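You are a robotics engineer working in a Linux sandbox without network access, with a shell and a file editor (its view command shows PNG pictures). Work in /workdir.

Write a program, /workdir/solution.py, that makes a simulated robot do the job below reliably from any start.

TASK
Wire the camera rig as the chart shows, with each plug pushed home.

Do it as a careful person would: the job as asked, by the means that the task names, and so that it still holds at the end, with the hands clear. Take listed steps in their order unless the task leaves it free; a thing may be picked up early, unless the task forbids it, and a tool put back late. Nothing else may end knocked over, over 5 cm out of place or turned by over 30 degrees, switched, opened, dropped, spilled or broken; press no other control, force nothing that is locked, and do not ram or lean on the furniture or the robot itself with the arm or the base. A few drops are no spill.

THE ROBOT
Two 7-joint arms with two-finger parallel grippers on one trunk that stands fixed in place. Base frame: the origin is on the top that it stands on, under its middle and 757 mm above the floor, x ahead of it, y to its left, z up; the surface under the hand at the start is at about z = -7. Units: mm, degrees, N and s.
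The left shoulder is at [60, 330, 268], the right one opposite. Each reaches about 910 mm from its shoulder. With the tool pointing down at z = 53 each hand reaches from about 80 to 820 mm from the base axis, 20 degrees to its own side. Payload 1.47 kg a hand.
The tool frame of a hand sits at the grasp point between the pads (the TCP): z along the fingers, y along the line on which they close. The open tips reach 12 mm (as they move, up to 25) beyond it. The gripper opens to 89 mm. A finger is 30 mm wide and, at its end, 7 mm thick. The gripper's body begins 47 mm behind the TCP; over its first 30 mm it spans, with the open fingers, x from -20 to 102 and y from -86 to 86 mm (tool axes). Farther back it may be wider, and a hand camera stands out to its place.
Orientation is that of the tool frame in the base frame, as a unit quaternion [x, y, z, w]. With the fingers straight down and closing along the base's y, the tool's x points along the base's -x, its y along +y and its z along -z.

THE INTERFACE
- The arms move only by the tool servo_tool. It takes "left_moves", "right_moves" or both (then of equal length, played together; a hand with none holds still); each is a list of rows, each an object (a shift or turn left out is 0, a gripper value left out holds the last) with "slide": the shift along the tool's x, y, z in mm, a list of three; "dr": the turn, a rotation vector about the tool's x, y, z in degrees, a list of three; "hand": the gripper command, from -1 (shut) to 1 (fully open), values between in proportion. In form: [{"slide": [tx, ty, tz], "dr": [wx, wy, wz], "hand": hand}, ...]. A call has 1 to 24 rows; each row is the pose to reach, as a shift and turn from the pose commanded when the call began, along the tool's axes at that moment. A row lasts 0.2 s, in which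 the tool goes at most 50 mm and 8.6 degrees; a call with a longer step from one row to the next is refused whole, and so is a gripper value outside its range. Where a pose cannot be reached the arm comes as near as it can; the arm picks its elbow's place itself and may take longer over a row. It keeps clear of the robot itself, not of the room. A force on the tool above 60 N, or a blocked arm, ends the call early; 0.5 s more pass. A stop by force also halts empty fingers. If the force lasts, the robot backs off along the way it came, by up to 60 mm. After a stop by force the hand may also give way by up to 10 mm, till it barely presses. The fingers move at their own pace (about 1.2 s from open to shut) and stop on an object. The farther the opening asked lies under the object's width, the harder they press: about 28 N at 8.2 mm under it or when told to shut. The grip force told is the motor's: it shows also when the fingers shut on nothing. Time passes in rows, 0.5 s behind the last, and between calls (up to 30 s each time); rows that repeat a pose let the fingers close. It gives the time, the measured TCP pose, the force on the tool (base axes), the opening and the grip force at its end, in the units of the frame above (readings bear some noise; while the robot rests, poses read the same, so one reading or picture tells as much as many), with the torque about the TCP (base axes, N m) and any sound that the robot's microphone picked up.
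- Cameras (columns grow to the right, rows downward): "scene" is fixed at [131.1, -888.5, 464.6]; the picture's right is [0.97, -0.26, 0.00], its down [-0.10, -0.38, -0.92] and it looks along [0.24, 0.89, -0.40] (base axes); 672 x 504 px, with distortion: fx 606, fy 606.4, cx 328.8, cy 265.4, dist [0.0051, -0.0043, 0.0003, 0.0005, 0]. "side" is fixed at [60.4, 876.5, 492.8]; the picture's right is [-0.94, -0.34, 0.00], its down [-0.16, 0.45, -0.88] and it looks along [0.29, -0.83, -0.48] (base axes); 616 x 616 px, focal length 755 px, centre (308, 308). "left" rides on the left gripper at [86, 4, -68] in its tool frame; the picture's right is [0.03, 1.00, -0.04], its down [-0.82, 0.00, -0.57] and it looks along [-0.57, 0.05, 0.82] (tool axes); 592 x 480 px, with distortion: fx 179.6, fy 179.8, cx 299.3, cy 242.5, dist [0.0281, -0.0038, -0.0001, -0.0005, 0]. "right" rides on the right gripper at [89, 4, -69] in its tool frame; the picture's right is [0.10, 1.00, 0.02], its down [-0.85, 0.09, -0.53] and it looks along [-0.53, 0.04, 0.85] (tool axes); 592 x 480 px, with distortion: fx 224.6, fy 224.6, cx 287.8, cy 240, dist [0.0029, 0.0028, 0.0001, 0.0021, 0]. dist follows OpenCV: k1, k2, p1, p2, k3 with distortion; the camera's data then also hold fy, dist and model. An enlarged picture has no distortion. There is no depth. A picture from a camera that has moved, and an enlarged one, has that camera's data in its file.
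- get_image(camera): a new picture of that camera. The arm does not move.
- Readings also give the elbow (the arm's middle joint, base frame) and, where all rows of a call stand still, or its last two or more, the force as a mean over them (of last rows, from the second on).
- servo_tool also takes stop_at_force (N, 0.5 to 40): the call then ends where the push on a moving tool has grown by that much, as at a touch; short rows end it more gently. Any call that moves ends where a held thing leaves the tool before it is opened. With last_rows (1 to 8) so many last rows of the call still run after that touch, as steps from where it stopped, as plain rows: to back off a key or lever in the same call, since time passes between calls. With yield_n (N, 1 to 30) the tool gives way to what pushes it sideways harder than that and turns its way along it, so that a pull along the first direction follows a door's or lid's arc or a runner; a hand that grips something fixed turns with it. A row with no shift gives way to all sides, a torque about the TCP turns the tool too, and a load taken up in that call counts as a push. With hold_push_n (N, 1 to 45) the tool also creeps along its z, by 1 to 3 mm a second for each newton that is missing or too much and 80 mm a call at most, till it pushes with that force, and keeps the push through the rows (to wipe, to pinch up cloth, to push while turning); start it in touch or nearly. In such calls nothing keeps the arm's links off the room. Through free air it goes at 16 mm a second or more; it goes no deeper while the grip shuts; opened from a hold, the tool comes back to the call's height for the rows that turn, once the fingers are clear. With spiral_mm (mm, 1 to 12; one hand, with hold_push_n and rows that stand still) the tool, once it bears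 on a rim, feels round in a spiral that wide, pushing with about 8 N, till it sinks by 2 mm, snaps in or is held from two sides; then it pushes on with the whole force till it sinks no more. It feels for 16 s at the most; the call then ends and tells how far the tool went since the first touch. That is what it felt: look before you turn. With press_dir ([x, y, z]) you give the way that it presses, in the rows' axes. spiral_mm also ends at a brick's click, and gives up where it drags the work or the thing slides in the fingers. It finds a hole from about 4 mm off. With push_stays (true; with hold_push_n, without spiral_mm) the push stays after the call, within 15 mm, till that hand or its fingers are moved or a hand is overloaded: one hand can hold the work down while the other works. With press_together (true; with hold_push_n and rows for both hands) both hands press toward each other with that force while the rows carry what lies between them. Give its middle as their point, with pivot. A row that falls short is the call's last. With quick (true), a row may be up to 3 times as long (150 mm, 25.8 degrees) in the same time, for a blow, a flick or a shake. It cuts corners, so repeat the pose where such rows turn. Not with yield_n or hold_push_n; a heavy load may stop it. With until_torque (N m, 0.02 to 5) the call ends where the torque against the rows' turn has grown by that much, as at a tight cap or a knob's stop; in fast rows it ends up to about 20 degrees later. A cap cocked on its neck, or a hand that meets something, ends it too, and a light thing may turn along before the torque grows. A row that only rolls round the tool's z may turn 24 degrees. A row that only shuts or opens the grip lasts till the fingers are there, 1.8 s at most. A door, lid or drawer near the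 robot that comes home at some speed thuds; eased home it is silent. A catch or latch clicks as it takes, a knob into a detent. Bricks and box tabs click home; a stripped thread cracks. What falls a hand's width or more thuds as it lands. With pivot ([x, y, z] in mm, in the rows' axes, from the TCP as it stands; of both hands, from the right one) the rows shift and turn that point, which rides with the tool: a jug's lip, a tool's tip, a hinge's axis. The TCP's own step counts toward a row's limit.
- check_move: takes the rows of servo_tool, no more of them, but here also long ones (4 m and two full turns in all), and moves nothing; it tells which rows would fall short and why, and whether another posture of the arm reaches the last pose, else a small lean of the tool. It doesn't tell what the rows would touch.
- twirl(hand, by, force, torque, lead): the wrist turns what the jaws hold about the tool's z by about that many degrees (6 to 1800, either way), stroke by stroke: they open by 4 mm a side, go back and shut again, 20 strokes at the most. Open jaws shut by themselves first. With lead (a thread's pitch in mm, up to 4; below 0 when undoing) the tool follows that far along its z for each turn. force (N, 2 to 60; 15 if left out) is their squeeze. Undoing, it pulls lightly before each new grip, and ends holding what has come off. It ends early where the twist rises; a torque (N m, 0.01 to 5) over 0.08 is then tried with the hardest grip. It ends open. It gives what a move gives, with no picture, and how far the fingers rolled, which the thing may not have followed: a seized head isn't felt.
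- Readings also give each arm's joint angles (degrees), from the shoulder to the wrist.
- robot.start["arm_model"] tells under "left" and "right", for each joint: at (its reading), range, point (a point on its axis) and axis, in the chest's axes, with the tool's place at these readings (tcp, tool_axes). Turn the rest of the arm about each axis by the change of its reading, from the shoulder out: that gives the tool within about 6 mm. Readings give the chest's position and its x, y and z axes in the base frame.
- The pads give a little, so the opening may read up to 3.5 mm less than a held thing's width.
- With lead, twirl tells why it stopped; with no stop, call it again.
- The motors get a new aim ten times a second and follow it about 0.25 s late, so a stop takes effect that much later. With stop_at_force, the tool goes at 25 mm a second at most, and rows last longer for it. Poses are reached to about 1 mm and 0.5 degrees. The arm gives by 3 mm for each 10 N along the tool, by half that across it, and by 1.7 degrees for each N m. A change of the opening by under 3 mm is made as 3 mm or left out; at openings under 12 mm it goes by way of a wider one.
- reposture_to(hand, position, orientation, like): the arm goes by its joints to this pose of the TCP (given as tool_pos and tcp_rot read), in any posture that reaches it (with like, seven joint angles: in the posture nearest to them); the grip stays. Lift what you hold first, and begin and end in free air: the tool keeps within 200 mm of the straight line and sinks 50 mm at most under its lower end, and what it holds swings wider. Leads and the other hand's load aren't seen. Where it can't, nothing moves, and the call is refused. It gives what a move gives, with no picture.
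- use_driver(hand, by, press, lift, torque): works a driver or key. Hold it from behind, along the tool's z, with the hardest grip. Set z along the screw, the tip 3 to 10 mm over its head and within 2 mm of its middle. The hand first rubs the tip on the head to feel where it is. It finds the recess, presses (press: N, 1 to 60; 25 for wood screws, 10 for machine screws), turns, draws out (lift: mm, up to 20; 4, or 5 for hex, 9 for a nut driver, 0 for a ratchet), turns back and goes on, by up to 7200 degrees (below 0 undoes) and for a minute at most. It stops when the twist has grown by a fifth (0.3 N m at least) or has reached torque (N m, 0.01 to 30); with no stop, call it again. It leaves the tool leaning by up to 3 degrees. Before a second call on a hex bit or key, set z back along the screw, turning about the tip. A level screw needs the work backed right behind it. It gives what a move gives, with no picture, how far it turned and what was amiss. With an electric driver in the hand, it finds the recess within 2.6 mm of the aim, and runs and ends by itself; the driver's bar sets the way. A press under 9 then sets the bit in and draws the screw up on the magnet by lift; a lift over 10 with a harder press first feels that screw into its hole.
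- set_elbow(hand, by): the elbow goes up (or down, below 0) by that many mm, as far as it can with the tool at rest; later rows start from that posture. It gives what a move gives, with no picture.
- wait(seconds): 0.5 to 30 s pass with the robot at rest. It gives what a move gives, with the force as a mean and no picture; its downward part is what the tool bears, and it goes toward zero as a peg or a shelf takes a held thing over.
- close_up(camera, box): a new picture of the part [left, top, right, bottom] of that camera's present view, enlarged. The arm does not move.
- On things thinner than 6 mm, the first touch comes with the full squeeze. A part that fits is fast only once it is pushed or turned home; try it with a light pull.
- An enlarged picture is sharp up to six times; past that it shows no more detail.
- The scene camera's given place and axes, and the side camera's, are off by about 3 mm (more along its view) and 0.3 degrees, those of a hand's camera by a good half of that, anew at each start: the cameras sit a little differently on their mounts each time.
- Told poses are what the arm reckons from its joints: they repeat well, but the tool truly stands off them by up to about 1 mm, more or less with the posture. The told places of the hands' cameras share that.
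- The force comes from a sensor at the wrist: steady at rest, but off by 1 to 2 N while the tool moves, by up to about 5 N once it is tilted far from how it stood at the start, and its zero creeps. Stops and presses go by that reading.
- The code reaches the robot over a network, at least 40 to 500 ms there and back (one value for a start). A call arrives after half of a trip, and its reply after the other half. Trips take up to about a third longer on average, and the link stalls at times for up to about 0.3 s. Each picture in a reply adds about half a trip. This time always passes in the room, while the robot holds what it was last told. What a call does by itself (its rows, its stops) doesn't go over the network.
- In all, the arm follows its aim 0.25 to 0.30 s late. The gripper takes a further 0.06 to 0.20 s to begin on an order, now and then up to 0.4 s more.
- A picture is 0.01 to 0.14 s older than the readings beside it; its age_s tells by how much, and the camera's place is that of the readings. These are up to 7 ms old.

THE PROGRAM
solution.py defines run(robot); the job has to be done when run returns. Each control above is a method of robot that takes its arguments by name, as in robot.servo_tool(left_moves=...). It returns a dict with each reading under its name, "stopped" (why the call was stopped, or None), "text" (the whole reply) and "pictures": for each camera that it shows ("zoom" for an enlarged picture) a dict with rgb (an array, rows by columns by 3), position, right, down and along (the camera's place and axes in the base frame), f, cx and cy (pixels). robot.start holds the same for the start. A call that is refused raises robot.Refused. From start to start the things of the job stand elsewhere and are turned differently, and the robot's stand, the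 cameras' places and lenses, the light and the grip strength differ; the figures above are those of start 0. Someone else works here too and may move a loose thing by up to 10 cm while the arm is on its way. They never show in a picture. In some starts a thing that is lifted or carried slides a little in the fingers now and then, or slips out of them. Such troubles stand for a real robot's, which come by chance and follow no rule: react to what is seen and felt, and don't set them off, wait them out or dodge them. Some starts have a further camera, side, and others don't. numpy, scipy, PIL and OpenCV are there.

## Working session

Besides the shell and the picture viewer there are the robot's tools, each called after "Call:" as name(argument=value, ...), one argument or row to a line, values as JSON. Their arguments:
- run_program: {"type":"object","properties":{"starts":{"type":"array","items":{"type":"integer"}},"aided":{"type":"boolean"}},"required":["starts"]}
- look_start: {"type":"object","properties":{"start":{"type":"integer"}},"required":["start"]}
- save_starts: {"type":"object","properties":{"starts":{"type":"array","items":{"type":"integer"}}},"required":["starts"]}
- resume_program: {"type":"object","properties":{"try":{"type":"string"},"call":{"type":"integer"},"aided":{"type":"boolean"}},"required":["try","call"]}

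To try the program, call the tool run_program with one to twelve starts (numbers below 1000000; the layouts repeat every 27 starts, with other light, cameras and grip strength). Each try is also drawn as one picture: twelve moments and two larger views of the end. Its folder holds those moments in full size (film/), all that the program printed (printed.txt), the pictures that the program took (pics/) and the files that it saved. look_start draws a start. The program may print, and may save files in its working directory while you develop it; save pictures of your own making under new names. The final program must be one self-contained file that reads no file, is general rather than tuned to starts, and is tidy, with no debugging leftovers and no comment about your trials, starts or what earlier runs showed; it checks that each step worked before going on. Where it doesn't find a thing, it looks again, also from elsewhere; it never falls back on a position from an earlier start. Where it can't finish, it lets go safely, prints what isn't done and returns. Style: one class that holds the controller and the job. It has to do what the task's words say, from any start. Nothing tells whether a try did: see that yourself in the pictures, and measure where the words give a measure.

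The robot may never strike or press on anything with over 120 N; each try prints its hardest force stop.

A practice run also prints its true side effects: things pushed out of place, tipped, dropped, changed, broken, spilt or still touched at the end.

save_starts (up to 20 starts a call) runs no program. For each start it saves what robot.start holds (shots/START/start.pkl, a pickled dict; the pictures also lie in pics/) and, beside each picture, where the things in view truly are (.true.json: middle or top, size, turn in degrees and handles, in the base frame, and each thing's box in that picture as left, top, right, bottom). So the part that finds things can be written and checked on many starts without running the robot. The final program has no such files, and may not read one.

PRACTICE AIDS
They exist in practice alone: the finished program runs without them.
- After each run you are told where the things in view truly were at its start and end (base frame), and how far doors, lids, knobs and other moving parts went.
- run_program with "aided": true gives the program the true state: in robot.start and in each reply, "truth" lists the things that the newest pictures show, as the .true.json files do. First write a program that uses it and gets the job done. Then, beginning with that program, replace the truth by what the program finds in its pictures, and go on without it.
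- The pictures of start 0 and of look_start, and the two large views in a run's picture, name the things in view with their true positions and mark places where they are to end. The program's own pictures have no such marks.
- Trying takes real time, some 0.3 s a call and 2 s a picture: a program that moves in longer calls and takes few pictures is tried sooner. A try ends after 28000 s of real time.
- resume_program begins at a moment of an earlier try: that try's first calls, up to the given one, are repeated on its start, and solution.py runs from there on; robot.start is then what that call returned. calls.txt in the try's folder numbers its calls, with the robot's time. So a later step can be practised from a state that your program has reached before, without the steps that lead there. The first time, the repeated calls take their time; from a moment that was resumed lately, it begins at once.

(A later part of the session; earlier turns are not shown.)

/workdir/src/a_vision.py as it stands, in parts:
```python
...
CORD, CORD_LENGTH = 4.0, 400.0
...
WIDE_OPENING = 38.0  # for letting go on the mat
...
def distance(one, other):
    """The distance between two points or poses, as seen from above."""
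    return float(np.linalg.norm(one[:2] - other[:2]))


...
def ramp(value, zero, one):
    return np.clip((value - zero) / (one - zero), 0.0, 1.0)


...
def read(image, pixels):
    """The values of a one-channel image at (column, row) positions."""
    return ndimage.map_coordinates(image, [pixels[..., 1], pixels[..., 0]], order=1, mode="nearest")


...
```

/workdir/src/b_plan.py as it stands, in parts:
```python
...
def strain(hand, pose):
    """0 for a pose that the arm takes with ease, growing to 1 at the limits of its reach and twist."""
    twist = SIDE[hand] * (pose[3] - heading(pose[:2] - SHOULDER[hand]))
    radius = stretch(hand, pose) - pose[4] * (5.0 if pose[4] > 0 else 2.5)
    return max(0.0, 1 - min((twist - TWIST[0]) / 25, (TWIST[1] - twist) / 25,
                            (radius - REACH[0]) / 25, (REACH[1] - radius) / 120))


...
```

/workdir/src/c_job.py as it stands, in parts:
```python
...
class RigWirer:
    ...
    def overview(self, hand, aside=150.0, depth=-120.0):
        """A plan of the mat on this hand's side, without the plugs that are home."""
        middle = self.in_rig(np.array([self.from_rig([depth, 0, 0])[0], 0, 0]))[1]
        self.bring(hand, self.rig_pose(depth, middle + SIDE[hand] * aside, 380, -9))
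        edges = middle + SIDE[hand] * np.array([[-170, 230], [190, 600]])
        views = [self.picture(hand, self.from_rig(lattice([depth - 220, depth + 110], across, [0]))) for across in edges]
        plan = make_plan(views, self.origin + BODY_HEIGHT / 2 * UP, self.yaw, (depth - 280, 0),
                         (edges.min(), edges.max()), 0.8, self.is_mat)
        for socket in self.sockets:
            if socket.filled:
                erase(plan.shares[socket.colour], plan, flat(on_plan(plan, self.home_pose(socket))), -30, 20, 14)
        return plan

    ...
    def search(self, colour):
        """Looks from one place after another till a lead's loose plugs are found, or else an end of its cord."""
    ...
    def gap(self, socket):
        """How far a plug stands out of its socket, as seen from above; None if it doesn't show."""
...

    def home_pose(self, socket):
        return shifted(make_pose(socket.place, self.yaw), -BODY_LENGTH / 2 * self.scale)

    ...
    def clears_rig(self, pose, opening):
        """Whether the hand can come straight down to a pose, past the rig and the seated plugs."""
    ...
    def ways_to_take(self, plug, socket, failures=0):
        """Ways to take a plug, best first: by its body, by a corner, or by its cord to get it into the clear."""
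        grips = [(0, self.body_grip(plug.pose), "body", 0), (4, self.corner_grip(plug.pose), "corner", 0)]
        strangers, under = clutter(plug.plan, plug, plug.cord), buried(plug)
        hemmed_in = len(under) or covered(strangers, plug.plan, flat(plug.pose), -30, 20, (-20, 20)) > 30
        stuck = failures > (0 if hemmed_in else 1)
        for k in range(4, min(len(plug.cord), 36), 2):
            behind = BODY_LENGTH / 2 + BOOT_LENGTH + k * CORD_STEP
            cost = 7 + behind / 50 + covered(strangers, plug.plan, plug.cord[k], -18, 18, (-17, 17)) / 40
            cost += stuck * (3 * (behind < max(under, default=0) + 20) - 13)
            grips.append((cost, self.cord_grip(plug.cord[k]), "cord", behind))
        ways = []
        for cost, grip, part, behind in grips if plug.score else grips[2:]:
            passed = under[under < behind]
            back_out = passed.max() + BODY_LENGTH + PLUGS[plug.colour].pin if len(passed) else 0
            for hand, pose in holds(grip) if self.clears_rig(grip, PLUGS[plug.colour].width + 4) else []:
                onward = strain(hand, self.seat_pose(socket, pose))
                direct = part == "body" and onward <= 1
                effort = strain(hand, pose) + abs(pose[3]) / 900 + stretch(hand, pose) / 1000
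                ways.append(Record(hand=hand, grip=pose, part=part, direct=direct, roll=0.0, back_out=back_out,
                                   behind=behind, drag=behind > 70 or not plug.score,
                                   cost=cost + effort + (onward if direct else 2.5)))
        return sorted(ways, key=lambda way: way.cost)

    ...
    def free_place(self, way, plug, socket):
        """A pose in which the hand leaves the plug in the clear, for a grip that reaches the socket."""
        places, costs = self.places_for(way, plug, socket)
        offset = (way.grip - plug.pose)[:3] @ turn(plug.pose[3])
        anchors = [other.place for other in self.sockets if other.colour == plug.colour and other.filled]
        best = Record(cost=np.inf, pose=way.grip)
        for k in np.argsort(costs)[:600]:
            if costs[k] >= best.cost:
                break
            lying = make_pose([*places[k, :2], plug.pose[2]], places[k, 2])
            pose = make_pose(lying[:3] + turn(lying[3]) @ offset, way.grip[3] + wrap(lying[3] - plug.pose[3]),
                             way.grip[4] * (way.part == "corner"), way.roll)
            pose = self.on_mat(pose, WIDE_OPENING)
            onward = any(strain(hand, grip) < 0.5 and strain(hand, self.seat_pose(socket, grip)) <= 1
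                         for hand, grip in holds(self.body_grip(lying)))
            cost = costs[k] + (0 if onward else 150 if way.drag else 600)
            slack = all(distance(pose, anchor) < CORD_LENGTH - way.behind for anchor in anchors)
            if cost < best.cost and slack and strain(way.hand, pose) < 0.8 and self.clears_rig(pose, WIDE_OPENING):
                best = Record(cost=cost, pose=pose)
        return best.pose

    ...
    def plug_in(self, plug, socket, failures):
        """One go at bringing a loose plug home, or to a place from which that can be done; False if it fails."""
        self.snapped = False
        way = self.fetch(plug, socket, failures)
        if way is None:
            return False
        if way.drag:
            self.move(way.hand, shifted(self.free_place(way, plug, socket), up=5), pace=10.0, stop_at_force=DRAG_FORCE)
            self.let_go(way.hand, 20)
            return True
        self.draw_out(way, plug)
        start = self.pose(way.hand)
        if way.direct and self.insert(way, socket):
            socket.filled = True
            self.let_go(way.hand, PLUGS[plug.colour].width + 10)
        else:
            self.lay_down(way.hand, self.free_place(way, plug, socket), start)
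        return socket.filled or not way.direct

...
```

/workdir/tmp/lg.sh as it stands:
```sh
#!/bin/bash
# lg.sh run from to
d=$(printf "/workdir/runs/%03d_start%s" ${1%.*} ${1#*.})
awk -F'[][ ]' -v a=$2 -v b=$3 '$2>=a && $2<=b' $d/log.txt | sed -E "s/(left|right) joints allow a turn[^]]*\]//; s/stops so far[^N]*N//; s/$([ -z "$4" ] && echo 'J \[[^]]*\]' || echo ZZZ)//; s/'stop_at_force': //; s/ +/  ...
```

View /workdir/tmp/a.png

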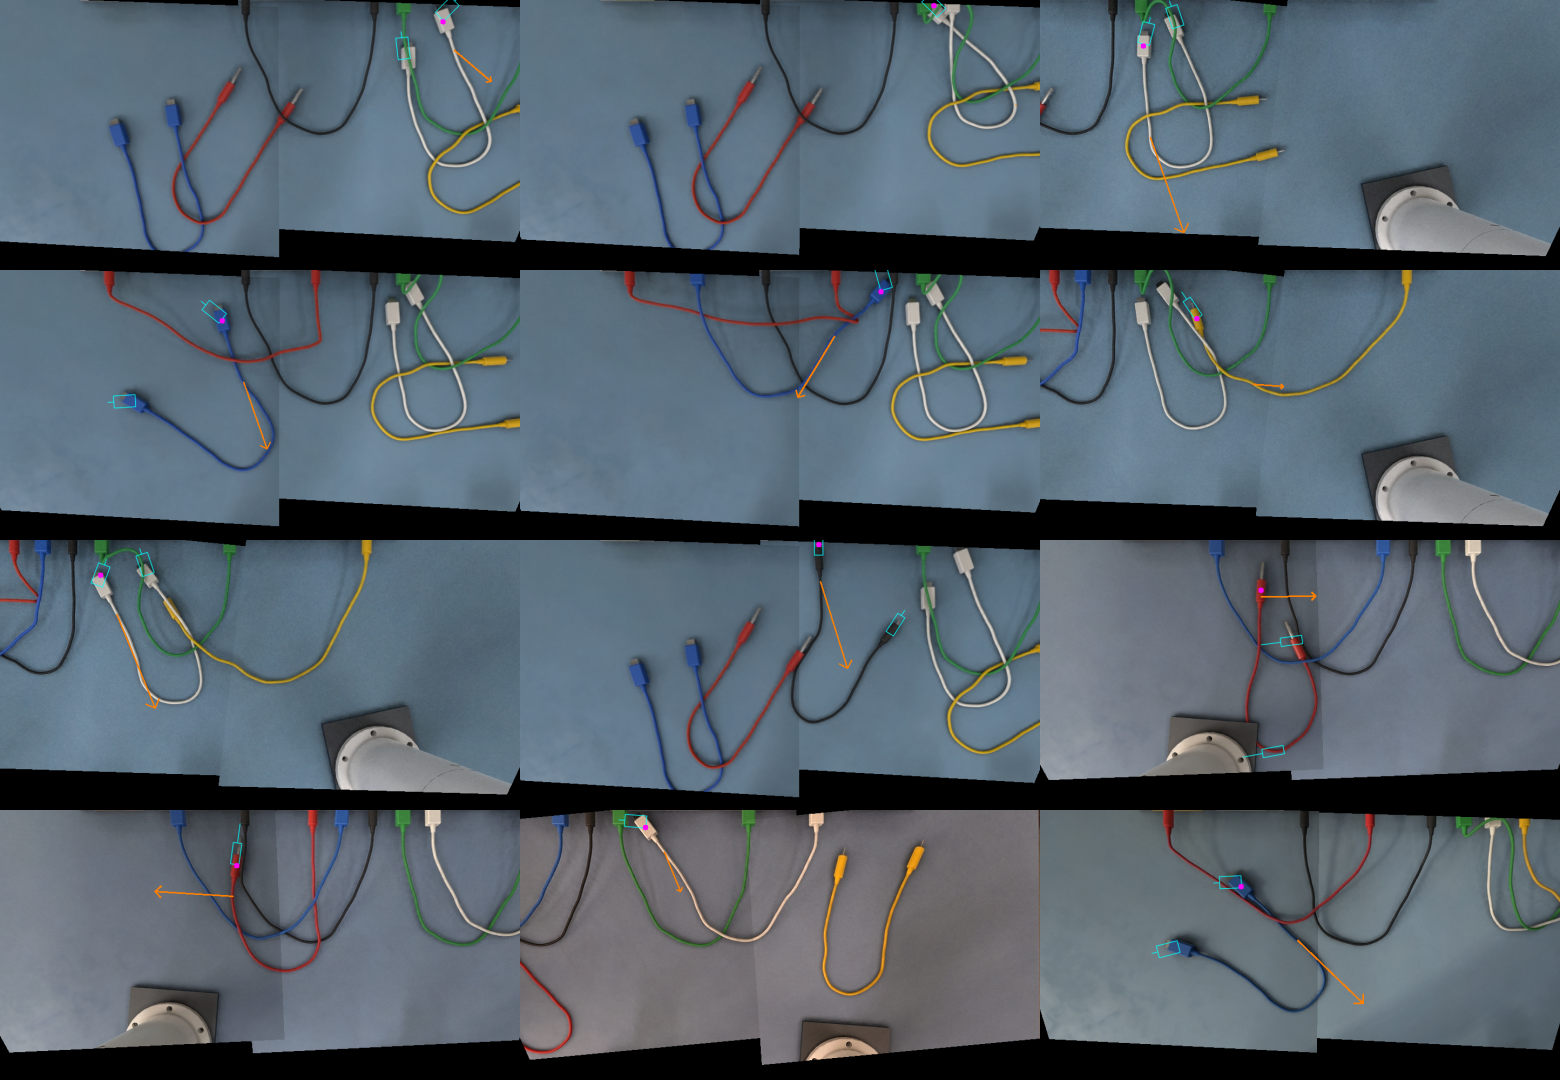

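```bash
cd /workdir && cat > tmp/ed.py <<'E'
A,B,C,Z='/workdir/src/a_vision.py','/workdir/src/b_plan.py','/workdir/src/c_job.py','/workdir/src/z_debug.py'
def sub(path, old, new, count=1):
    s=open(path).read()
    assert s.count(old)>=1, old
    open(path,'w').write(s.replace(old,new,count))
def between(path, a, b, new):
    s=open(path).read(); i=s.index(a); j=s.index(b,i) if b else len(s)
    open(path,'w').write(s[:i]+new+s[j:])
E
python - <<'E'
exec(open('/workdir/tmp/ed.py').read())
sub(C,'''            cost += stuck * (3 * (behind < max(under, default=0) + 20) - 13)
''','''            cost += stuck * (3 * (behind < max(under, default=0) + 20) - 13)
            cost += 5 * ramp(self.slack(plug.colour, plug.cord[k], behind), 70, 10)
''')
sub(C,'''        anchors = [other.place for other in self.sockets if other.colour == plug.colour and other.filled]
''','')
sub(C,'''            slack = all(distance(pose, anchor) < CORD_LENGTH - way.behind for anchor in anchors)
            if cost < best.cost and slack and strain(way.hand, pose) < 0.8 and self.clears_rig(pose, WIDE_OPENING):
''','''            within_reach = self.slack(plug.colour, pose, way.behind) > 0 and strain(way.hand, pose) < 0.8
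            if cost < best.cost and within_reach and self.clears_rig(pose, WIDE_OPENING):
''')
sub(C,'''    def home_pose(self''','''    def filled_sockets(self, colour):
        return [socket for socket in self.sockets if socket.colour == colour and socket.filled]

    def slack(self, colour, place, behind):
        """The length that a lead has to spare with a point that far behind its loose plug at the place."""
        return CORD_LENGTH - behind - sum(distance(place, socket.place) for socket in self.filled_sockets(colour))

    def home_pose(self''')
sub(C,'''for socket in self.sockets
                  if socket.colour == colour and socket.filled]''','for socket in self.filled_sockets(colour)]')
sub(C,'plug, socket), up=5), pace','plug, socket), up=9), pace')
E
./build.sh
```

```text
1462 solution.py
```

Call:
run_program(
  starts=[2,4,5,6,7,8],
  aided=true,
)

```text
start 2: the program ran to its end; ended at 998 s after 464 calls; force stops 0; side effects: none; picture: runs/009_start2/film.png
truly, at the start (base frame, mm): red lead middle [282.0, 318.0, -4.0]; red plug middle [404.0, 258.0, -1.0], turned -133.0 degrees; red plug middle [346.0, 196.0, -1.0], turned -136.0 degrees; blue lead middle [255.0, 386.0, -4.0]; blue plug middle [370.0, 432.0, -1.0], turned -84.0 degrees; blue plug middle [380.0, 347.0, 0.0], turned -92.0 degrees; black lead middle [322.0, 161.0, -5.0]; black plug middle [479.0, 135.0, -1.0], turned -99.0 degrees; black plug middle [349.0, 57.0, -1.0], turned -142.0 degrees; green lead middle [222.0, -126.0, -2.0]; green plug middle [310.0, -243.0, -1.0], turned -129.0 degrees; green plug middle [324.0, -157.0, -1.0], turned -139.0 degrees; white lead middle [251.0, -57.0, -4.0]; white plug middle [357.0, -88.0, -1.0],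 turned -78.0 degrees; white plug middle [383.0, -11.0, -1.0], turned -88.0 degrees; yellow lead middle [129.0, -105.0, -1.0]
truly, at the end (base frame, mm): red lead middle [432.0, 244.0, 13.0]; red plug middle [558.0, 388.0, 25.0], turned -102.0 degrees; red plug middle [495.0, 107.0, 25.0], turned -103.0 degrees; blue lead middle [398.0, 206.0, 9.0]; blue plug middle [528.0, 297.0, 26.0], turned -102.0 degrees; blue plug middle [478.0, 70.0, 25.0], turned -104.0 degrees; black lead middle [376.0, 135.0, 6.0]; black plug middle [508.0, 204.0, 24.0], turned -102.0 degrees; black plug middle [469.0, 30.0, 25.0], turned -103.0 degrees; green lead middle [382.0, -79.0, 21.0]; green plug middle [423.0, -187.0, 24.0], turned -100.0 degrees; green plug middle [462.0, -11.0, 25.0], turned -102.0 degrees; white lead middle [361.0, -125.0, 13.0]; white plug middle [402.0, -278.0, 25.0], turned -104.0 degrees; white plug middle [452.0, -50.0, 24.0], turned -104.0 degrees; yellow lead middle [335.0, -195.0, 12.0]
All twelve plugs are home.

start 4: the program ran to its end; ended at 1361 s after 710 calls; force stops 0; side effects: none; picture: runs/009_start4/film.png
truly, at the start (base frame, mm): red lead middle [254.0, 131.0, -1.0]; red plug middle [408.0, 114.0, 3.0], turned -118.0 degrees; red plug middle [346.0, 61.0, 3.0], turned -102.0 degrees; blue lead middle [379.0, 370.0, -1.0]; blue plug middle [473.0, 320.0, 3.0], turned 177.0 degrees; blue plug middle [361.0, 207.0, 3.0], turned -176.0 degrees; black lead middle [245.0, -16.0, -1.0]; black plug middle [375.0, -42.0, 3.0], turned -118.0 degrees; black plug middle [319.0, -123.0, 3.0], turned -124.0 degrees; green lead middle [147.0, -114.0, 4.0]; green plug middle [270.0, -202.0, 3.0], turned -121.0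 degrees; green plug middle [247.0, -109.0, 5.0], turned -115.0 degrees; white lead middle [211.0, -103.0, 1.0]; white plug middle [323.0, -163.0, 3.0], turned -95.0 degrees; white plug middle [341.0, -73.0, 3.0], turned -97.0 degrees; yellow lead middle [163.0, -208.0, 0.0]
truly, at the end (base frame, mm): red lead middle [396.0, 183.0, 12.0]; red plug middle [535.0, 300.0, 30.0], turned -104.0 degrees; red plug middle [466.0, 27.0, 30.0], turned -105.0 degrees; blue lead middle [368.0, 121.0, 11.0]; blue plug middle [502.0, 210.0, 30.0], turned -104.0 degrees; blue plug middle [445.0, -12.0, 30.0], turned -105.0 degrees; black lead middle [301.0, 41.0, 7.0]; black plug middle [396.0, 138.0, 5.0], turned -94.0 degrees; black plug middle [434.0, -54.0, 30.0], turned -105.0 degrees; green lead middle [294.0, -151.0, 10.0]; green plug middle [381.0, -269.0, 30.0], turned -105.0 degrees; green plug middle [425.0, -97.0, 30.0], turned -104.0 degrees; white lead middle [277.0, -222.0, 12.0]; white plug middle [355.0, -359.0, 30.0], turned -109.0 degrees; white plug middle [411.0, -140.0, 30.0], turned -100.0 degrees; yellow lead middle [303.0, -307.0, 21.0]
Not done: no plug is home in POWER.

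start 5: the program ran to its end; ended at 774 s after 402 calls; force stops 0; side effects: none; picture: runs/009_start5/film.png
truly, at the start (base frame, mm): red lead middle [288.0, 182.0, -3.0]; red plug middle [399.0, 264.0, 0.0], turned -72.0 degrees; red plug middle [425.0, 180.0, 0.0], turned -72.0 degrees; blue lead middle [227.0, 275.0, -3.0]; blue plug middle [269.0, 403.0, 0.0], turned -48.0 degrees; blue plug middle [359.0, 308.0, 0.0], turned -37.0 degrees; black lead middle [295.0, 52.0, -2.0]; black plug middle [443.0, 106.0, 0.0], turned -80.0 degrees; black plug middle [368.0, 34.0, 0.0], turned -53.0 degrees; green lead middle [308.0, -255.0, -3.0]; green plug middle [437.0, -237.0, 0.0], turned -62.0 degrees; green plug middle [396.0, -159.0, 0.0], turned -62.0 degrees; white lead middle [277.0, 40.0, 0.0]; white plug middle [370.0, -50.0, 0.0], turned -103.0 degrees; white plug middle [415.0, 79.0, 0.0], turned -91.0 degrees; yellow lead middle [266.0, -407.0, -3.0]
truly, at the end (base frame, mm): red lead middle [372.0, 250.0, 14.0]; red plug middle [460.0, 418.0, 26.0], turned -86.0 degrees; red plug middle [478.0, 131.0, 26.0], turned -86.0 degrees; blue lead middle [356.0, 210.0, 11.0]; blue plug middle [455.0, 323.0, 26.0], turned -86.0 degrees; blue plug middle [469.0, 91.0, 26.0], turned -89.0 degrees; black lead middle [379.0, 88.0, 12.0]; black plug middle [462.0, 228.0, 26.0], turned -84.0 degrees; black plug middle [472.0, 48.0, 26.0], turned -84.0 degrees; green lead middle [368.0, -90.0, 5.0]; green plug middle [488.0, -170.0, 26.0], turned -87.0 degrees; green plug middle [477.0, 9.0, 26.0], turned -86.0 degrees; white lead middle [401.0, -115.0, 16.0]; white plug middle [492.0, -264.0, 26.0], turned -91.0 degrees; white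 plug middle [478.0, -33.0, 26.0], turned -83.0 degrees; yellow lead middle [394.0, -220.0, 11.0]
All twelve plugs are home.

start 6: the program ran to its end; ended at 1198 s after 523 calls; force stops 0; side effects: none; picture: runs/009_start6/film.png
truly, at the start (base frame, mm): red lead middle [206.0, 88.0, -5.0]; red plug middle [350.0, 94.0, -1.0], turned -101.0 degrees; red plug middle [323.0, 57.0, -1.0], turned -85.0 degrees; blue lead middle [176.0, 206.0, -5.0]; blue plug middle [286.0, 285.0, -1.0], turned -73.0 degrees; blue plug middle [278.0, 233.0, -1.0], turned -44.0 degrees; black lead middle [256.0, -94.0, -5.0]; black plug middle [373.0, -72.0, -1.0], turned -96.0 degrees; black plug middle [378.0, -91.0, -1.0], turned -75.0 degrees; green lead middle [303.0, -325.0, -5.0]; green plug middle [431.0, -330.0, -1.0], turned -114.0 degrees; green plug middle [398.0, -244.0, -1.0], turned -55.0 degrees; white lead middle [305.0, -176.0, -5.0]; white plug middle [432.0, -204.0, -1.0], turned -83.0 degrees; white plug middle [421.0, -117.0, -1.0], turned -83.0 degrees; yellow lead middle [361.0, -515.0, -5.0]
truly, at the end (base frame, mm): red lead middle [326.0, 143.0, 8.0]; red plug middle [394.0, 310.0, 26.0], turned -75.0 degrees; red plug middle [464.0, 37.0, 26.0], turned -76.0 degrees; blue lead middle [339.0, 122.0, 9.0]; blue plug middle [407.0, 215.0, 26.0], turned -76.0 degrees; blue plug middle [462.0, -6.0, 26.0], turned -81.0 degrees; black lead middle [340.0, 10.0, 8.0]; black plug middle [430.0, 123.0, 26.0], turned -75.0 degrees; black plug middle [476.0, -49.0, 26.0], turned -76.0 degrees; green lead middle [441.0, -214.0, 16.0]; green plug middle [532.0, -264.0, 26.0], turned -76.0 degrees; green plug middle [488.0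, -92.0, 26.0], turned -74.0 degrees; white lead middle [423.0, -252.0, 14.0]; white plug middle [554.0, -356.0, 26.0], turned -76.0 degrees; white plug middle [497.0, -134.0, 26.0], turned -76.0 degrees; yellow lead middle [446.0, -334.0, 11.0]
All twelve plugs are home.

start 7: the program ran to its end; ended at 967 s after 426 calls; force stops 1, the hardest at 61 N; side effects: none; picture: runs/009_start7/film.png
truly, at the start (base frame, mm): red lead middle [219.0, 81.0, -3.0]; red plug middle [342.0, 150.0, 1.0], turned -89.0 degrees; red plug middle [336.0, 100.0, 1.0], turned -52.0 degrees; blue lead middle [237.0, 258.0, -3.0]; blue plug middle [347.0, 277.0, 1.0], turned -102.0 degrees; blue plug middle [363.0, 195.0, 1.0], turned -108.0 degrees; black lead middle [334.0, -9.0, -2.0]; black plug middle [417.0, 89.0, 1.0], turned -52.0 degrees; black plug middle [476.0, -38.0, 1.0], turned -78.0 degrees; green lead middle [235.0, -141.0, -2.0]; green plug middle [367.0, -127.0, 1.0], turned -56.0 degrees; green plug middle [327.0, -63.0, 1.0], turned -82.0 degrees; white lead middle [331.0, -39.0, -3.0]; white plug middle [466.0, -63.0, 1.0], turned -75.0 degrees; white plug middle [423.0, 27.0, 1.0], turned -113.0 degrees; yellow lead middle [384.0, -420.0, -3.0]
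truly, at the end (base frame, mm): red lead middle [336.0, 264.0, 13.0]; red plug middle [415.0, 426.0, 27.0], turned -80.0 degrees; red plug middle [464.0, 146.0, 27.0], turned -80.0 degrees; blue lead middle [340.0, 214.0, 10.0]; blue plug middle [422.0, 331.0, 28.0], turned -80.0 degrees; blue plug middle [462.0, 104.0, 27.0], turned -84.0 degrees; black lead middle [340.0, 138.0, 10.0]; black plug middle [439.0, 237.0, 27.0], turned -79.0 degrees; black plug middle [470.0, 62.0, 27.0], turned -80.0 degrees; green lead middle [379.0, -88.0, 9.0]; green plug middle [510.0, -155.0, 27.0], turned -81.0 degrees; green plug middle [479.0, 19.0, 27.0], turned -78.0 degrees; white lead middle [401.0, -160.0, 10.0]; white plug middle [525.0, -250.0, 27.0], turned -80.0 degrees; white plug middle [484.0, -22.0, 27.0], turned -78.0 degrees; yellow lead middle [420.0, -219.0, 12.0]
All twelve plugs are home.

start 8: the program ran to its end; ended at 1023 s after 514 calls; force stops 1, the hardest at 82 N; side effects: none; picture: runs/009_start8/film.png
truly, at the start (base frame, mm): red lead middle [285.0, 44.0, -4.0]; red plug middle [429.0, 108.0, 0.0], turned -60.0 degrees; red plug middle [371.0, 45.0, 0.0], turned -37.0 degrees; blue lead middle [328.0, 302.0, -4.0]; blue plug middle [466.0, 233.0, 0.0], turned -137.0 degrees; blue plug middle [357.0, 204.0, 0.0], turned -127.0 degrees; black lead middle [338.0, -47.0, -4.0]; black plug middle [446.0, 24.0, 0.0], turned -70.0 degrees; black plug middle [463.0, -48.0, 0.0], turned -86.0 degrees; green lead middle [213.0, -225.0, -2.0]; green plug middle [328.0, -295.0, 0.0], turned -94.0 degrees; green plug middle [340.0, -176.0, 0.0], turned -101.0 degrees; white lead middle [257.0, -159.0, -4.0]; white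 plug middle [365.0, -214.0, 0.0], turned -89.0 degrees; white plug middle [381.0, -102.0, 0.0], turned -57.0 degrees; yellow lead middle [243.0, -330.0, -4.0]
truly, at the end (base frame, mm): red lead middle [409.0, 132.0, 10.0]; red plug middle [538.0, 249.0, 26.0], turned -100.0 degrees; red plug middle [488.0, -31.0, 26.0], turned -100.0 degrees; blue lead middle [384.0, 58.0, 10.0]; blue plug middle [511.0, 158.0, 27.0], turned -100.0 degrees; blue plug middle [471.0, -70.0, 27.0], turned -101.0 degrees; black lead middle [366.0, -8.0, 9.0]; black plug middle [495.0, 64.0, 26.0], turned -100.0 degrees; black plug middle [464.0, -112.0, 26.0], turned -101.0 degrees; green lead middle [329.0, -239.0, 8.0]; green plug middle [427.0, -330.0, 26.0], turned -100.0 degrees; green plug middle [458.0, -154.0, 26.0], turned -99.0 degrees; white lead middle [326.0, -277.0, 11.0]; white plug middle [409.0, -422.0, 27.0], turned -104.0 degrees; white plug middle [449.0, -195.0, 27.0], turned -100.0 degrees; yellow lead middle [322.0, -361.0, 10.0]
All twelve plugs are home.
```

```bash
cd /workdir && cat > tmp/odd.sh <<'E'
#!/bin/sh
# only the goes that did not run straight through
python /workdir/tmp/brief.py "$@" | grep -E "==|order|^t |MISS|!|reloc|drag|PRESS|pop|thud|EXC|REFUSED|ROLL|gap" | sed -E 's/ gap(-?[0-9.]+)\/\.([0-9]+)/ \1\/\2/g'
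E
chmod +x tmp/odd.sh; tmp/odd.sh runs/009*
```

```text
== runs/009_start2
< choose_order [green, black, white, red, blue, yellow]
168 whi(452,-23,42) 0.80>CAMERA B R-cord-out-drag
183 whi(424,-96,27) 1.35>CAMERA B R-cord-reloc
220 red(350,181,-47) 1.31>STOP c.58 L13@-25 !grip MISS
236 red(364,162,-47) 1.31>STOP L2@0 Lb-cord-out-reloc !reach !reach !reach !carry
313 blu(452,428,68) 1.23>USB 1 c.90 L !carry !insert
334 blu(459,258,3) 1.30>USB 1 L3@0 L-cord-out-drag
421 yel(199,-196,-101) 1.33>LOAD CEL c.76 L3@0 R H(0,1,0).86 P(6,-1,1) snap -0.1/65 0.6/67 1.1/50 -0.3/74 0.8/66 0.4/58 0.9/78 0.1/75 0.6/60 !reach 1.6/61 !reach 0.3/68 !reach 0.2/43
t 998 ])} real 1522 cpu 18
== runs/009_start4
< choose_order [blue, red, black, white, green, yellow]
 !reach
117 red(430,20,-62) 1.32>STOP L5@0 R-cord-reloc
160 bla(304,626,-97) 0.99>DC IN c.00 MISS
169 bla(329,620,-97) 1.06>DC IN c.00 c.00 MISS
182 bla(377,-44,-27) 1.24>POWER R-cord-reloc
198 bla(597,549,-114) 0.97>POWER MISS
201 bla(543,564,-112) 1.01>POWER MISS
204 bla(541,564,-98) 1.02>DC IN c.07 c.03(z7,p-4,r2) MISS
217 bla(310,-135,-54) 1.16>DC IN R-cord-out-drag
354 yel(260,-199,-132) 1.33>LOAD CEL c.73(z3,p-10,r2) L31@35 !check c.77(z5,p-9,r-2) L27@-25 Lb-out-reloc
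382 yel(339,-204,-53) 1.33>LOAD CEL c.86(z1,p-7,r-1) R H(-1,1,-1).96 P(8,-2,1) snap -2.0/61 0.4/65 -0.1/50 0.2/74 1.5/74 -0.1/61 -0.4/66 -0.2/59 0.2/67 1.3/45
428 bla(312,624,-97) 0.99>DC IN c.00 MISS
465 bla(572,547,-10) 1.01>POWER L476@-0 !grip MISS
482 bla(521,560,158) 1.02>POWER c.00 MISS
491 bla(455,586,-114) 0.99>POWER c.14(z25,p-17,r12) c.04(z-0,p27,r-2) MISS
500 bla(350,614,-97) 0.99>POWER c.00 MISS
509 bla(598,550,-114) 0.97>POWER MISS
512 bla(598,550,-113) 0.99>POWER MISS
515 bla(364,610,-97) 0.99>POWER c.02(z4,p3,r2) MISS -2.1/63 0.4/64 -0.5/50 0.2/74 1.2/73 -0.1/60 1.3/75 -0.2/64 0.7/60 0.8/69 2.0/45
548 bla(315,623,-97) 0.99>POWER c.00 MISS
557 bla(386,605,-98) 1.02>POWER c.10(z2,p10,r5) c.03(z1,p5,r0) MISS
566 bla(553,562,-99) 1.01>POWER MISS
587 bla(598,550,-114) 0.98>POWER MISS
590 bla(598,550,-114) 0.98>POWER MISS
593 bla(367,610,-98) 0.99>POWER c.03(z4,p4,r5) MISS
602 bla(598,550,-114) 0.97>POWER MISS -1.9/58 0.3/63 -0.2/50 0.3/73 1.1/73 0.2/62 1.4/77 -0.3/65 0.8/60 1.3/74 2.6/44
629 bla(314,624,-97) 0.99>POWER c.00 MISS
638 bla(598,550,-114) 0.98>POWER MISS
641 bla(491,578,-112) 1.01>POWER c.00(z3,p1,r3) c.00 MISS
650 bla(571,546,-10) 1.00>POWER L478@0 !grip MISS
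667 bla(351,614,-97) 0.99>POWER c.01 MISS
676 bla(330,619,-96) 1.05>POWER c.02 c.00 MISS
685 bla(552,562,-111) 1.01>POWER MISS -1.9/59 0.2/62 -0.2/50 0.3/73 1.3/73 0.2/62 1.6/75 -0.3/64 1.0/60 1.5/73 2.7/45
t 1360 ])} real 1545 cpu 46
== runs/009_start5
< choose_order [green, white, black, red, blue, yellow]
108 whi(425,60,47) 1.30>USB 2 c.70(z1,p-6,r5)T(z1,p-4) L26@35 !grip MISS
124 whi(424,61,46) 1.35>USB 2 c.73(z1,p-7,r-1)T(z1,p-4) L26@35 !grip MISS
142 whi(456,71,33) 1.32>USB 2 L2@0 L-cord-out-drag
315 yel(385,32,66) 1.30>FORCE c.65(z2,p-6,r0) L21@25 L H(-7,-0,-5).96 !insert
359 yel(365,-228,-22) 1.32>LOAD CEL c.87 L1@0 R H(-1,1,-0).88 P(5,0,1) snap 1.0/80 1.7/71 1.3/50 0.5/72 1.1/77 1.5/72 0.6/77 0.6/75 0.2/60 -0.1/70 0.4/81 0.2/44
t 774 ])} real 1390 cpu 18
== runs/009_start6
< choose_order [green, blue, red, black, white, yellow]
150 red(341,96,-11) 1.33>STOP BUT c.69 L !carry !insert
171 red(320,58,-18) 1.34>STOP L-cord-reloc
336 whi(441,-97,54) 1.06>USB 2 c.67 L16@0 R-out H(-0,-0,11).80T(1,-4,19) P(2,2,1) !push H(-4,0,10).70T(-2,-4,38) P(4,1,-4) !push H(-7,1,20).75T(-6,-3,36) !insert !carry
396 whi(474,-61,62) 0.99>USB 2 L34@10 Rb-cord-reloc
478 yel(456,-476,-47) 1.23>LOAD CEL c.86 R H(0,-0,0).80 P(5,3,1) snap 0.1/60 0.5/68 0.5/50 0.7/64 0.4/49 1.1/56 -1.0/57 1.2/66 -0.2/55 1.7/62 0.4/69 -1.4/43
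t 1198 ])} real 1747 cpu 19
== runs/009_start7
< choose_order [red, black, green, blue, white, yellow]
122 bla(468,-30,-26) 1.22>DC IN R-cord-reloc
229 blu(419,304,6) 1.21>CAMERA A L-cord-reloc
291 whi(446,32,39) 1.04>USB 2 L3@0 L-cord-out-drag
363 yel(505,-352,-44) 1.23>LOAD CEL R-cord-reloc
379 yel(472,-315,-37) 1.26>LOAD CEL c.79 R H(0,1,-1).95 P(5,1,1) snap 1.6/78 1.0/68 0.3/49 2.3/73 2.2/73 0.0/70 0.0/77 0.6/76 1.3/60 1.0/61 -0.1/79 1.0/45
t 967 ])} real 1273 cpu 15
== runs/009_start8
< choose_order [green, white, red, black, blue, yellow]
200 bla(259,579,180) 0.98>POWER c.00 c.17(z21,p-20,r-3) MISS
213 bla(258,562,158) 0.94>POWER c.23(z20,p-24,r-15) c.03(z-3,p-9,r-43) MISS
226 bla(467,-49,4) 0.94>DC IN R-cord-reloc
272 bla(570,501,0) 0.97>POWER L194@45 !grip MISS
289 bla(348,548,5) 0.96>POWER c.03(z-8,p2,r-13) c.02(z-8,p-1,r22) MISS
300 bla(445,22,12) 0.88>POWER L-cord-out-reloc
345 blu(393,169,-42) 1.22>USB 1 c.75 L16@-35 !grip MISS
361 blu(419,154,-44) 1.33>USB 1 L-cord-out-drag
448 yel(391,-326,9) 1.19>FORCE L15@5 R-cord-out-reloc
465 yel(380,-244,-3) 1.33>FORCE c.85 R H(-0,1,-2).96 P(6,-1,0) snap 0.6/76 0.1/77 -0.4/52 -0.1/73 -0.1/77 -0.2/68 1.0/71 0.6/67 1.0/59 0.8/76 -0.2/76 0.2/43
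t 1022 ])} real 1363 cpu 25
```

```bash
cd /workdir && for r in 7 8; do grep -n "stopped in" runs/009_start$r/log.txt | grep -v "as much as was asked\|sank\|snap" | cut -c1-60,130-330; done; grep -h "stopped in" runs/009*/log.txt | sed -E 's/.*stopped in row [0-9]+ \(\w+ hand\): //' | cut -c1-50 | sort | uniq -c; python tmp/show.py a 3 520 290 9.4:160p,160l,428p,428l 9.8:200p,200l
```

```text
42:[52 109]    . l 3 {'hold_push_n': 10.0, 'spiral_mm': 4} [ 150, -12, 35, -176] the left tool went since the first touch: [10.2, 2.0, -1.6] stopped in row 3 (left hand): the force on the tool passed its limit at 61 N (the readings are from after the 
     64 it sank and bears again, or is held from two sides
     41 the force on the tool changed by as much as was as
      1 the force on the tool passed its limit at 61 N (th
      1 the force on the tool passed its limit at 82 N (th
```

View /workdir/tmp/a.png

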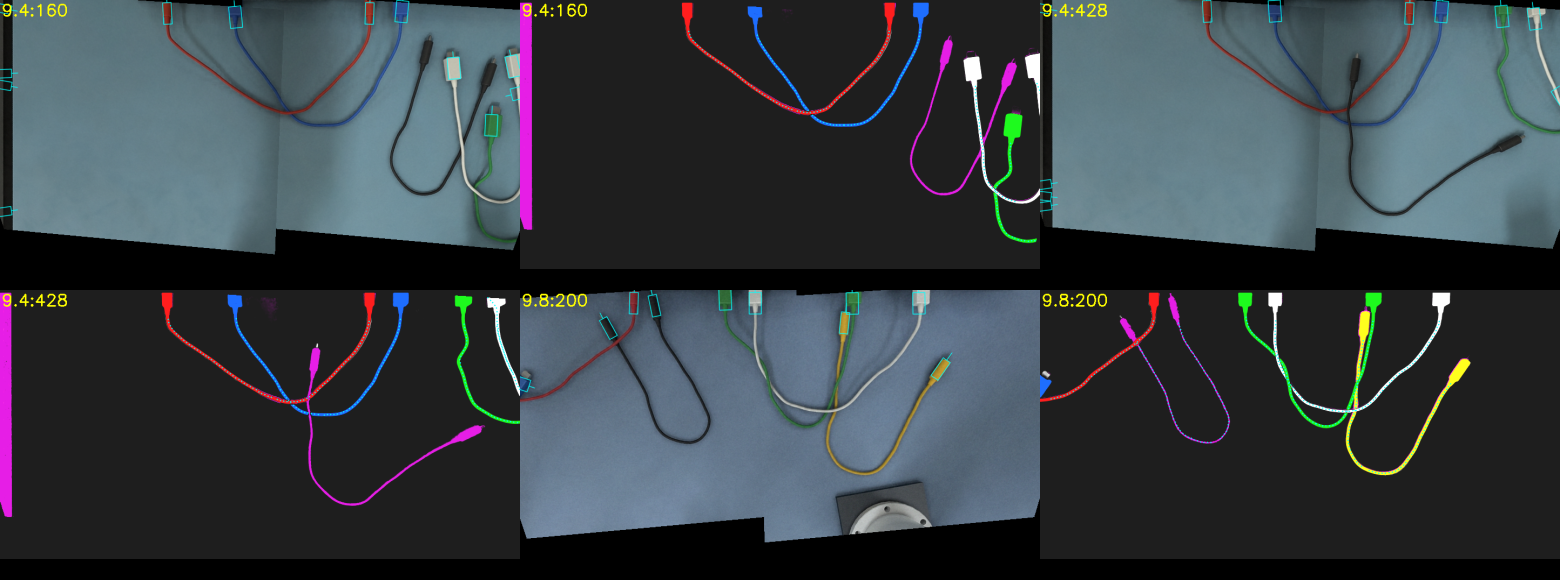

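```bash
cd /workdir && tmp/lg.sh 9.7 49 55 | cut -c1-170; n=$(grep "limit at 82" runs/009_start8/log.txt | sed -E 's/\[([0-9]+).*/\1/'); tmp/lg.sh 9.8 $((n-3)) $((n+3)) | cut -c1-170
cat > tmp/spiral.py <<'E'
import re,glob,sys,numpy as np
R={}
for run in sys.argv[1:]:
    prev=None
    for l in open(run+'/log.txt'):
        if '> wire' in l: col=l.split('[')[-1][:3]
        if '> plug_in' in l: sock=np.array([float(a) for a in re.search(r'place=\[(.*?)\]',l)[1].split()])
        if '   . ' in l:
            t=int(l.split()[1][:-1]); F=np.array([float(a) for a in re.search(r'F \[(.*?)\]',l)[1].split(',')])
            if 'hold_push' in l:
                g=re.search(r'touch: \[(.*?)\]',l); w=[float(a) for a in g[1].split(',')] if g else [0,0,0]
                R.setdefault(col,[]).append(f"{np.hypot(*prev[1][:2]):.0f}N,{t-prev[0]}s,{np.hypot(w[0],w[1]):.0f}"+('S' if 'snap' in l else '')+('' if 'sank' in l else '?'))
            prev=(t,F)
for c in R: print(c,*R[c])
E
python tmp/spiral.py runs/008* runs/009*
```

```text
[49 97] fit look_in_hand [ 0.8 0. 0.5 -0.2 -1.1 0. ] 0.61 true [-0.8 -0.9 0.8 -0.3 0. ]
[49 97] < look_in_hand {tip=[ 55.1 -0.2 -19.9] pitch=-1.06}
[50 101] . l 5 {10.0} [363.8 417.6 47.6] F [0.0 -0.1 -0.3] w 12.3 26.2 
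[51 103] . l 7 {4.0} [369.7 419.0 47.5] F [0.3 0.0 0.2] w 12.3 25.7 
[52 109] . l 3 {'hold_push_n': 10.0 'spiral_mm': 4} [391.7 423.4 44.9] F [-3.2 -0.3 -0.3] w 12.3 25.9 went: [10.2 2.0 -1.6] stopped in row 3 the force on the tool passed 
[53 110] . l 1 [390.4 423.1 44.5] F [-10.8 -1.5 5.2] w 12.3 26.1 
[54 111] . l 1 [390.2 423.2 44.4] F [-13.4 -1.8 0.8] w 12.3 26.5 
[55 112] . l 1 [390.1 423.2 44.4] F [-24.9 -4.3 12.0] w 12.3 26.3 
[106 204] fit look_in_hand [-0.4 -0.1 1.2 -0.3 -2.9 -0.4] 0.83 true [ 0.2 -0.2 0.3 -0.2 -0. ]
[106 204] < look_in_hand {tip=[ 33.3 -0.2 -20.4] pitch=-2.92}
[107 207] . r 5 {10.0} [387.0 -419.8 47.0] F [-0.4 -0.3 -0.4] w 18.5 21.5 
[108 210] . r 8 {4.0} [393.5 -419.8 47.1] F [-0.6 1.0 -2.6] w 18.5 21.1 
[109 219] . r 3 {'hold_push_n': 10.0 'spiral_mm': 4} [410.6 -423.3 48.4] F [-12.1 1.5 9.2] w 18.5 21.2 went: [14.6 -2.8 1.0] heard: snap stopped in row 3 the force on the
[109 219] < push True
[109 219] < insert True
[110 221] . r 1 [411.0 -421.5 48.2] F [-5.8 4.3 2.3] w 27.4 0.3 
[111 223] . r 5 {20.0} [410.6 -424.3 68.7] F [0.0 -0.4 -0.2] w 28.5 0.1 
[112 224] . r 2 [411.0 -422.9 142.8] F [-0.6 0.1 -0.4] w 28.5 0.1 
bla 2N,8s,6 2N,5s,2 1N,18s,5? 2N,9s,3 1N,5s,7S 0N,5s,5S 0N,9s,6S 0N,7s,5S 0N,7s,6S 1N,5s,5S 2N,6s,6 0N,8s,6S 1N,6s,6 2N,16s,4 2N,18s,3? 2N,6s,4 2N,18s,3? 2N,16s,5 1N,18s,6?
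gre 0N,11s,6S 0N,6s,6S 0N,12s,5 3N,3s,5 0N,8s,4 0N,7s,5 1N,6s,2 0N,7s,6S 0N,7s,3 0N,8s,6S 1N,5s,3 0N,6s,9S 0N,7s,3 0N,8s,3 1N,10s,5 0N,8s,5 0N,17s,6S 0N,5s,6S 0N,9s,5 1N,16s,6
blu 3N,15s,4 2N,10s,7S 0N,17s,4? 1N,15s,5 0N,11s,3 1N,10s,2 4N,16s,13? 2N,10s,4 2N,10s,6S 1N,17s,4? 1N,15s,5 1N,9s,3 0N,9s,4 1N,17s,5 1N,6s,5S 2N,6s,6S 0N,18s,3? 0N,8s,1 0N,7s,5S 1N,10s,6S 1N,14s,4 2N,7s,3
whi 4N,17s,4? 1N,9s,5 1N,6s,2 3N,9s,2 5N,8s,1 2N,6s,6S 2N,14s,5S 4N,17s,4? 1N,6s,6S 0N,9s,5S 1N,11s,5S 2N,7s,6S 3N,13s,6S 1N,14s,3 4N,10s,3 2N,15s,4 4N,13s,4 1N,10s,5 1N,6s,5S 1N,9s,15S? 1N,18s,4?
red 1N,4s,6 0N,4s,7 1N,4s,7 0N,5s,7 1N,6s,7 1N,4s,7 0N,11s,7 0N,11s,7 1N,4s,7 1N,4s,8 1N,4s,8 0N,10s,4 0N,11s,12S 0N,8s,6 1N,5s,8 0N,13s,9 0N,6s,10? 0N,12s,6 0N,3s,8 0N,4s,6
yel 1N,4s,10 1N,6s,10 0N,3s,7 0N,8s,5 0N,5s,6S 2N,9s,6 1N,12s,5 4N,4s,10 1N,10s,6 0N,5s,6S 2N,3s,7 1N,3s,8 2N,9s,6S 1N,7s,5S 2N,4s,5 1N,18s,6? 0N,10s,6S 1N,11s,5 1N,3s,8 1N,3s,6
```

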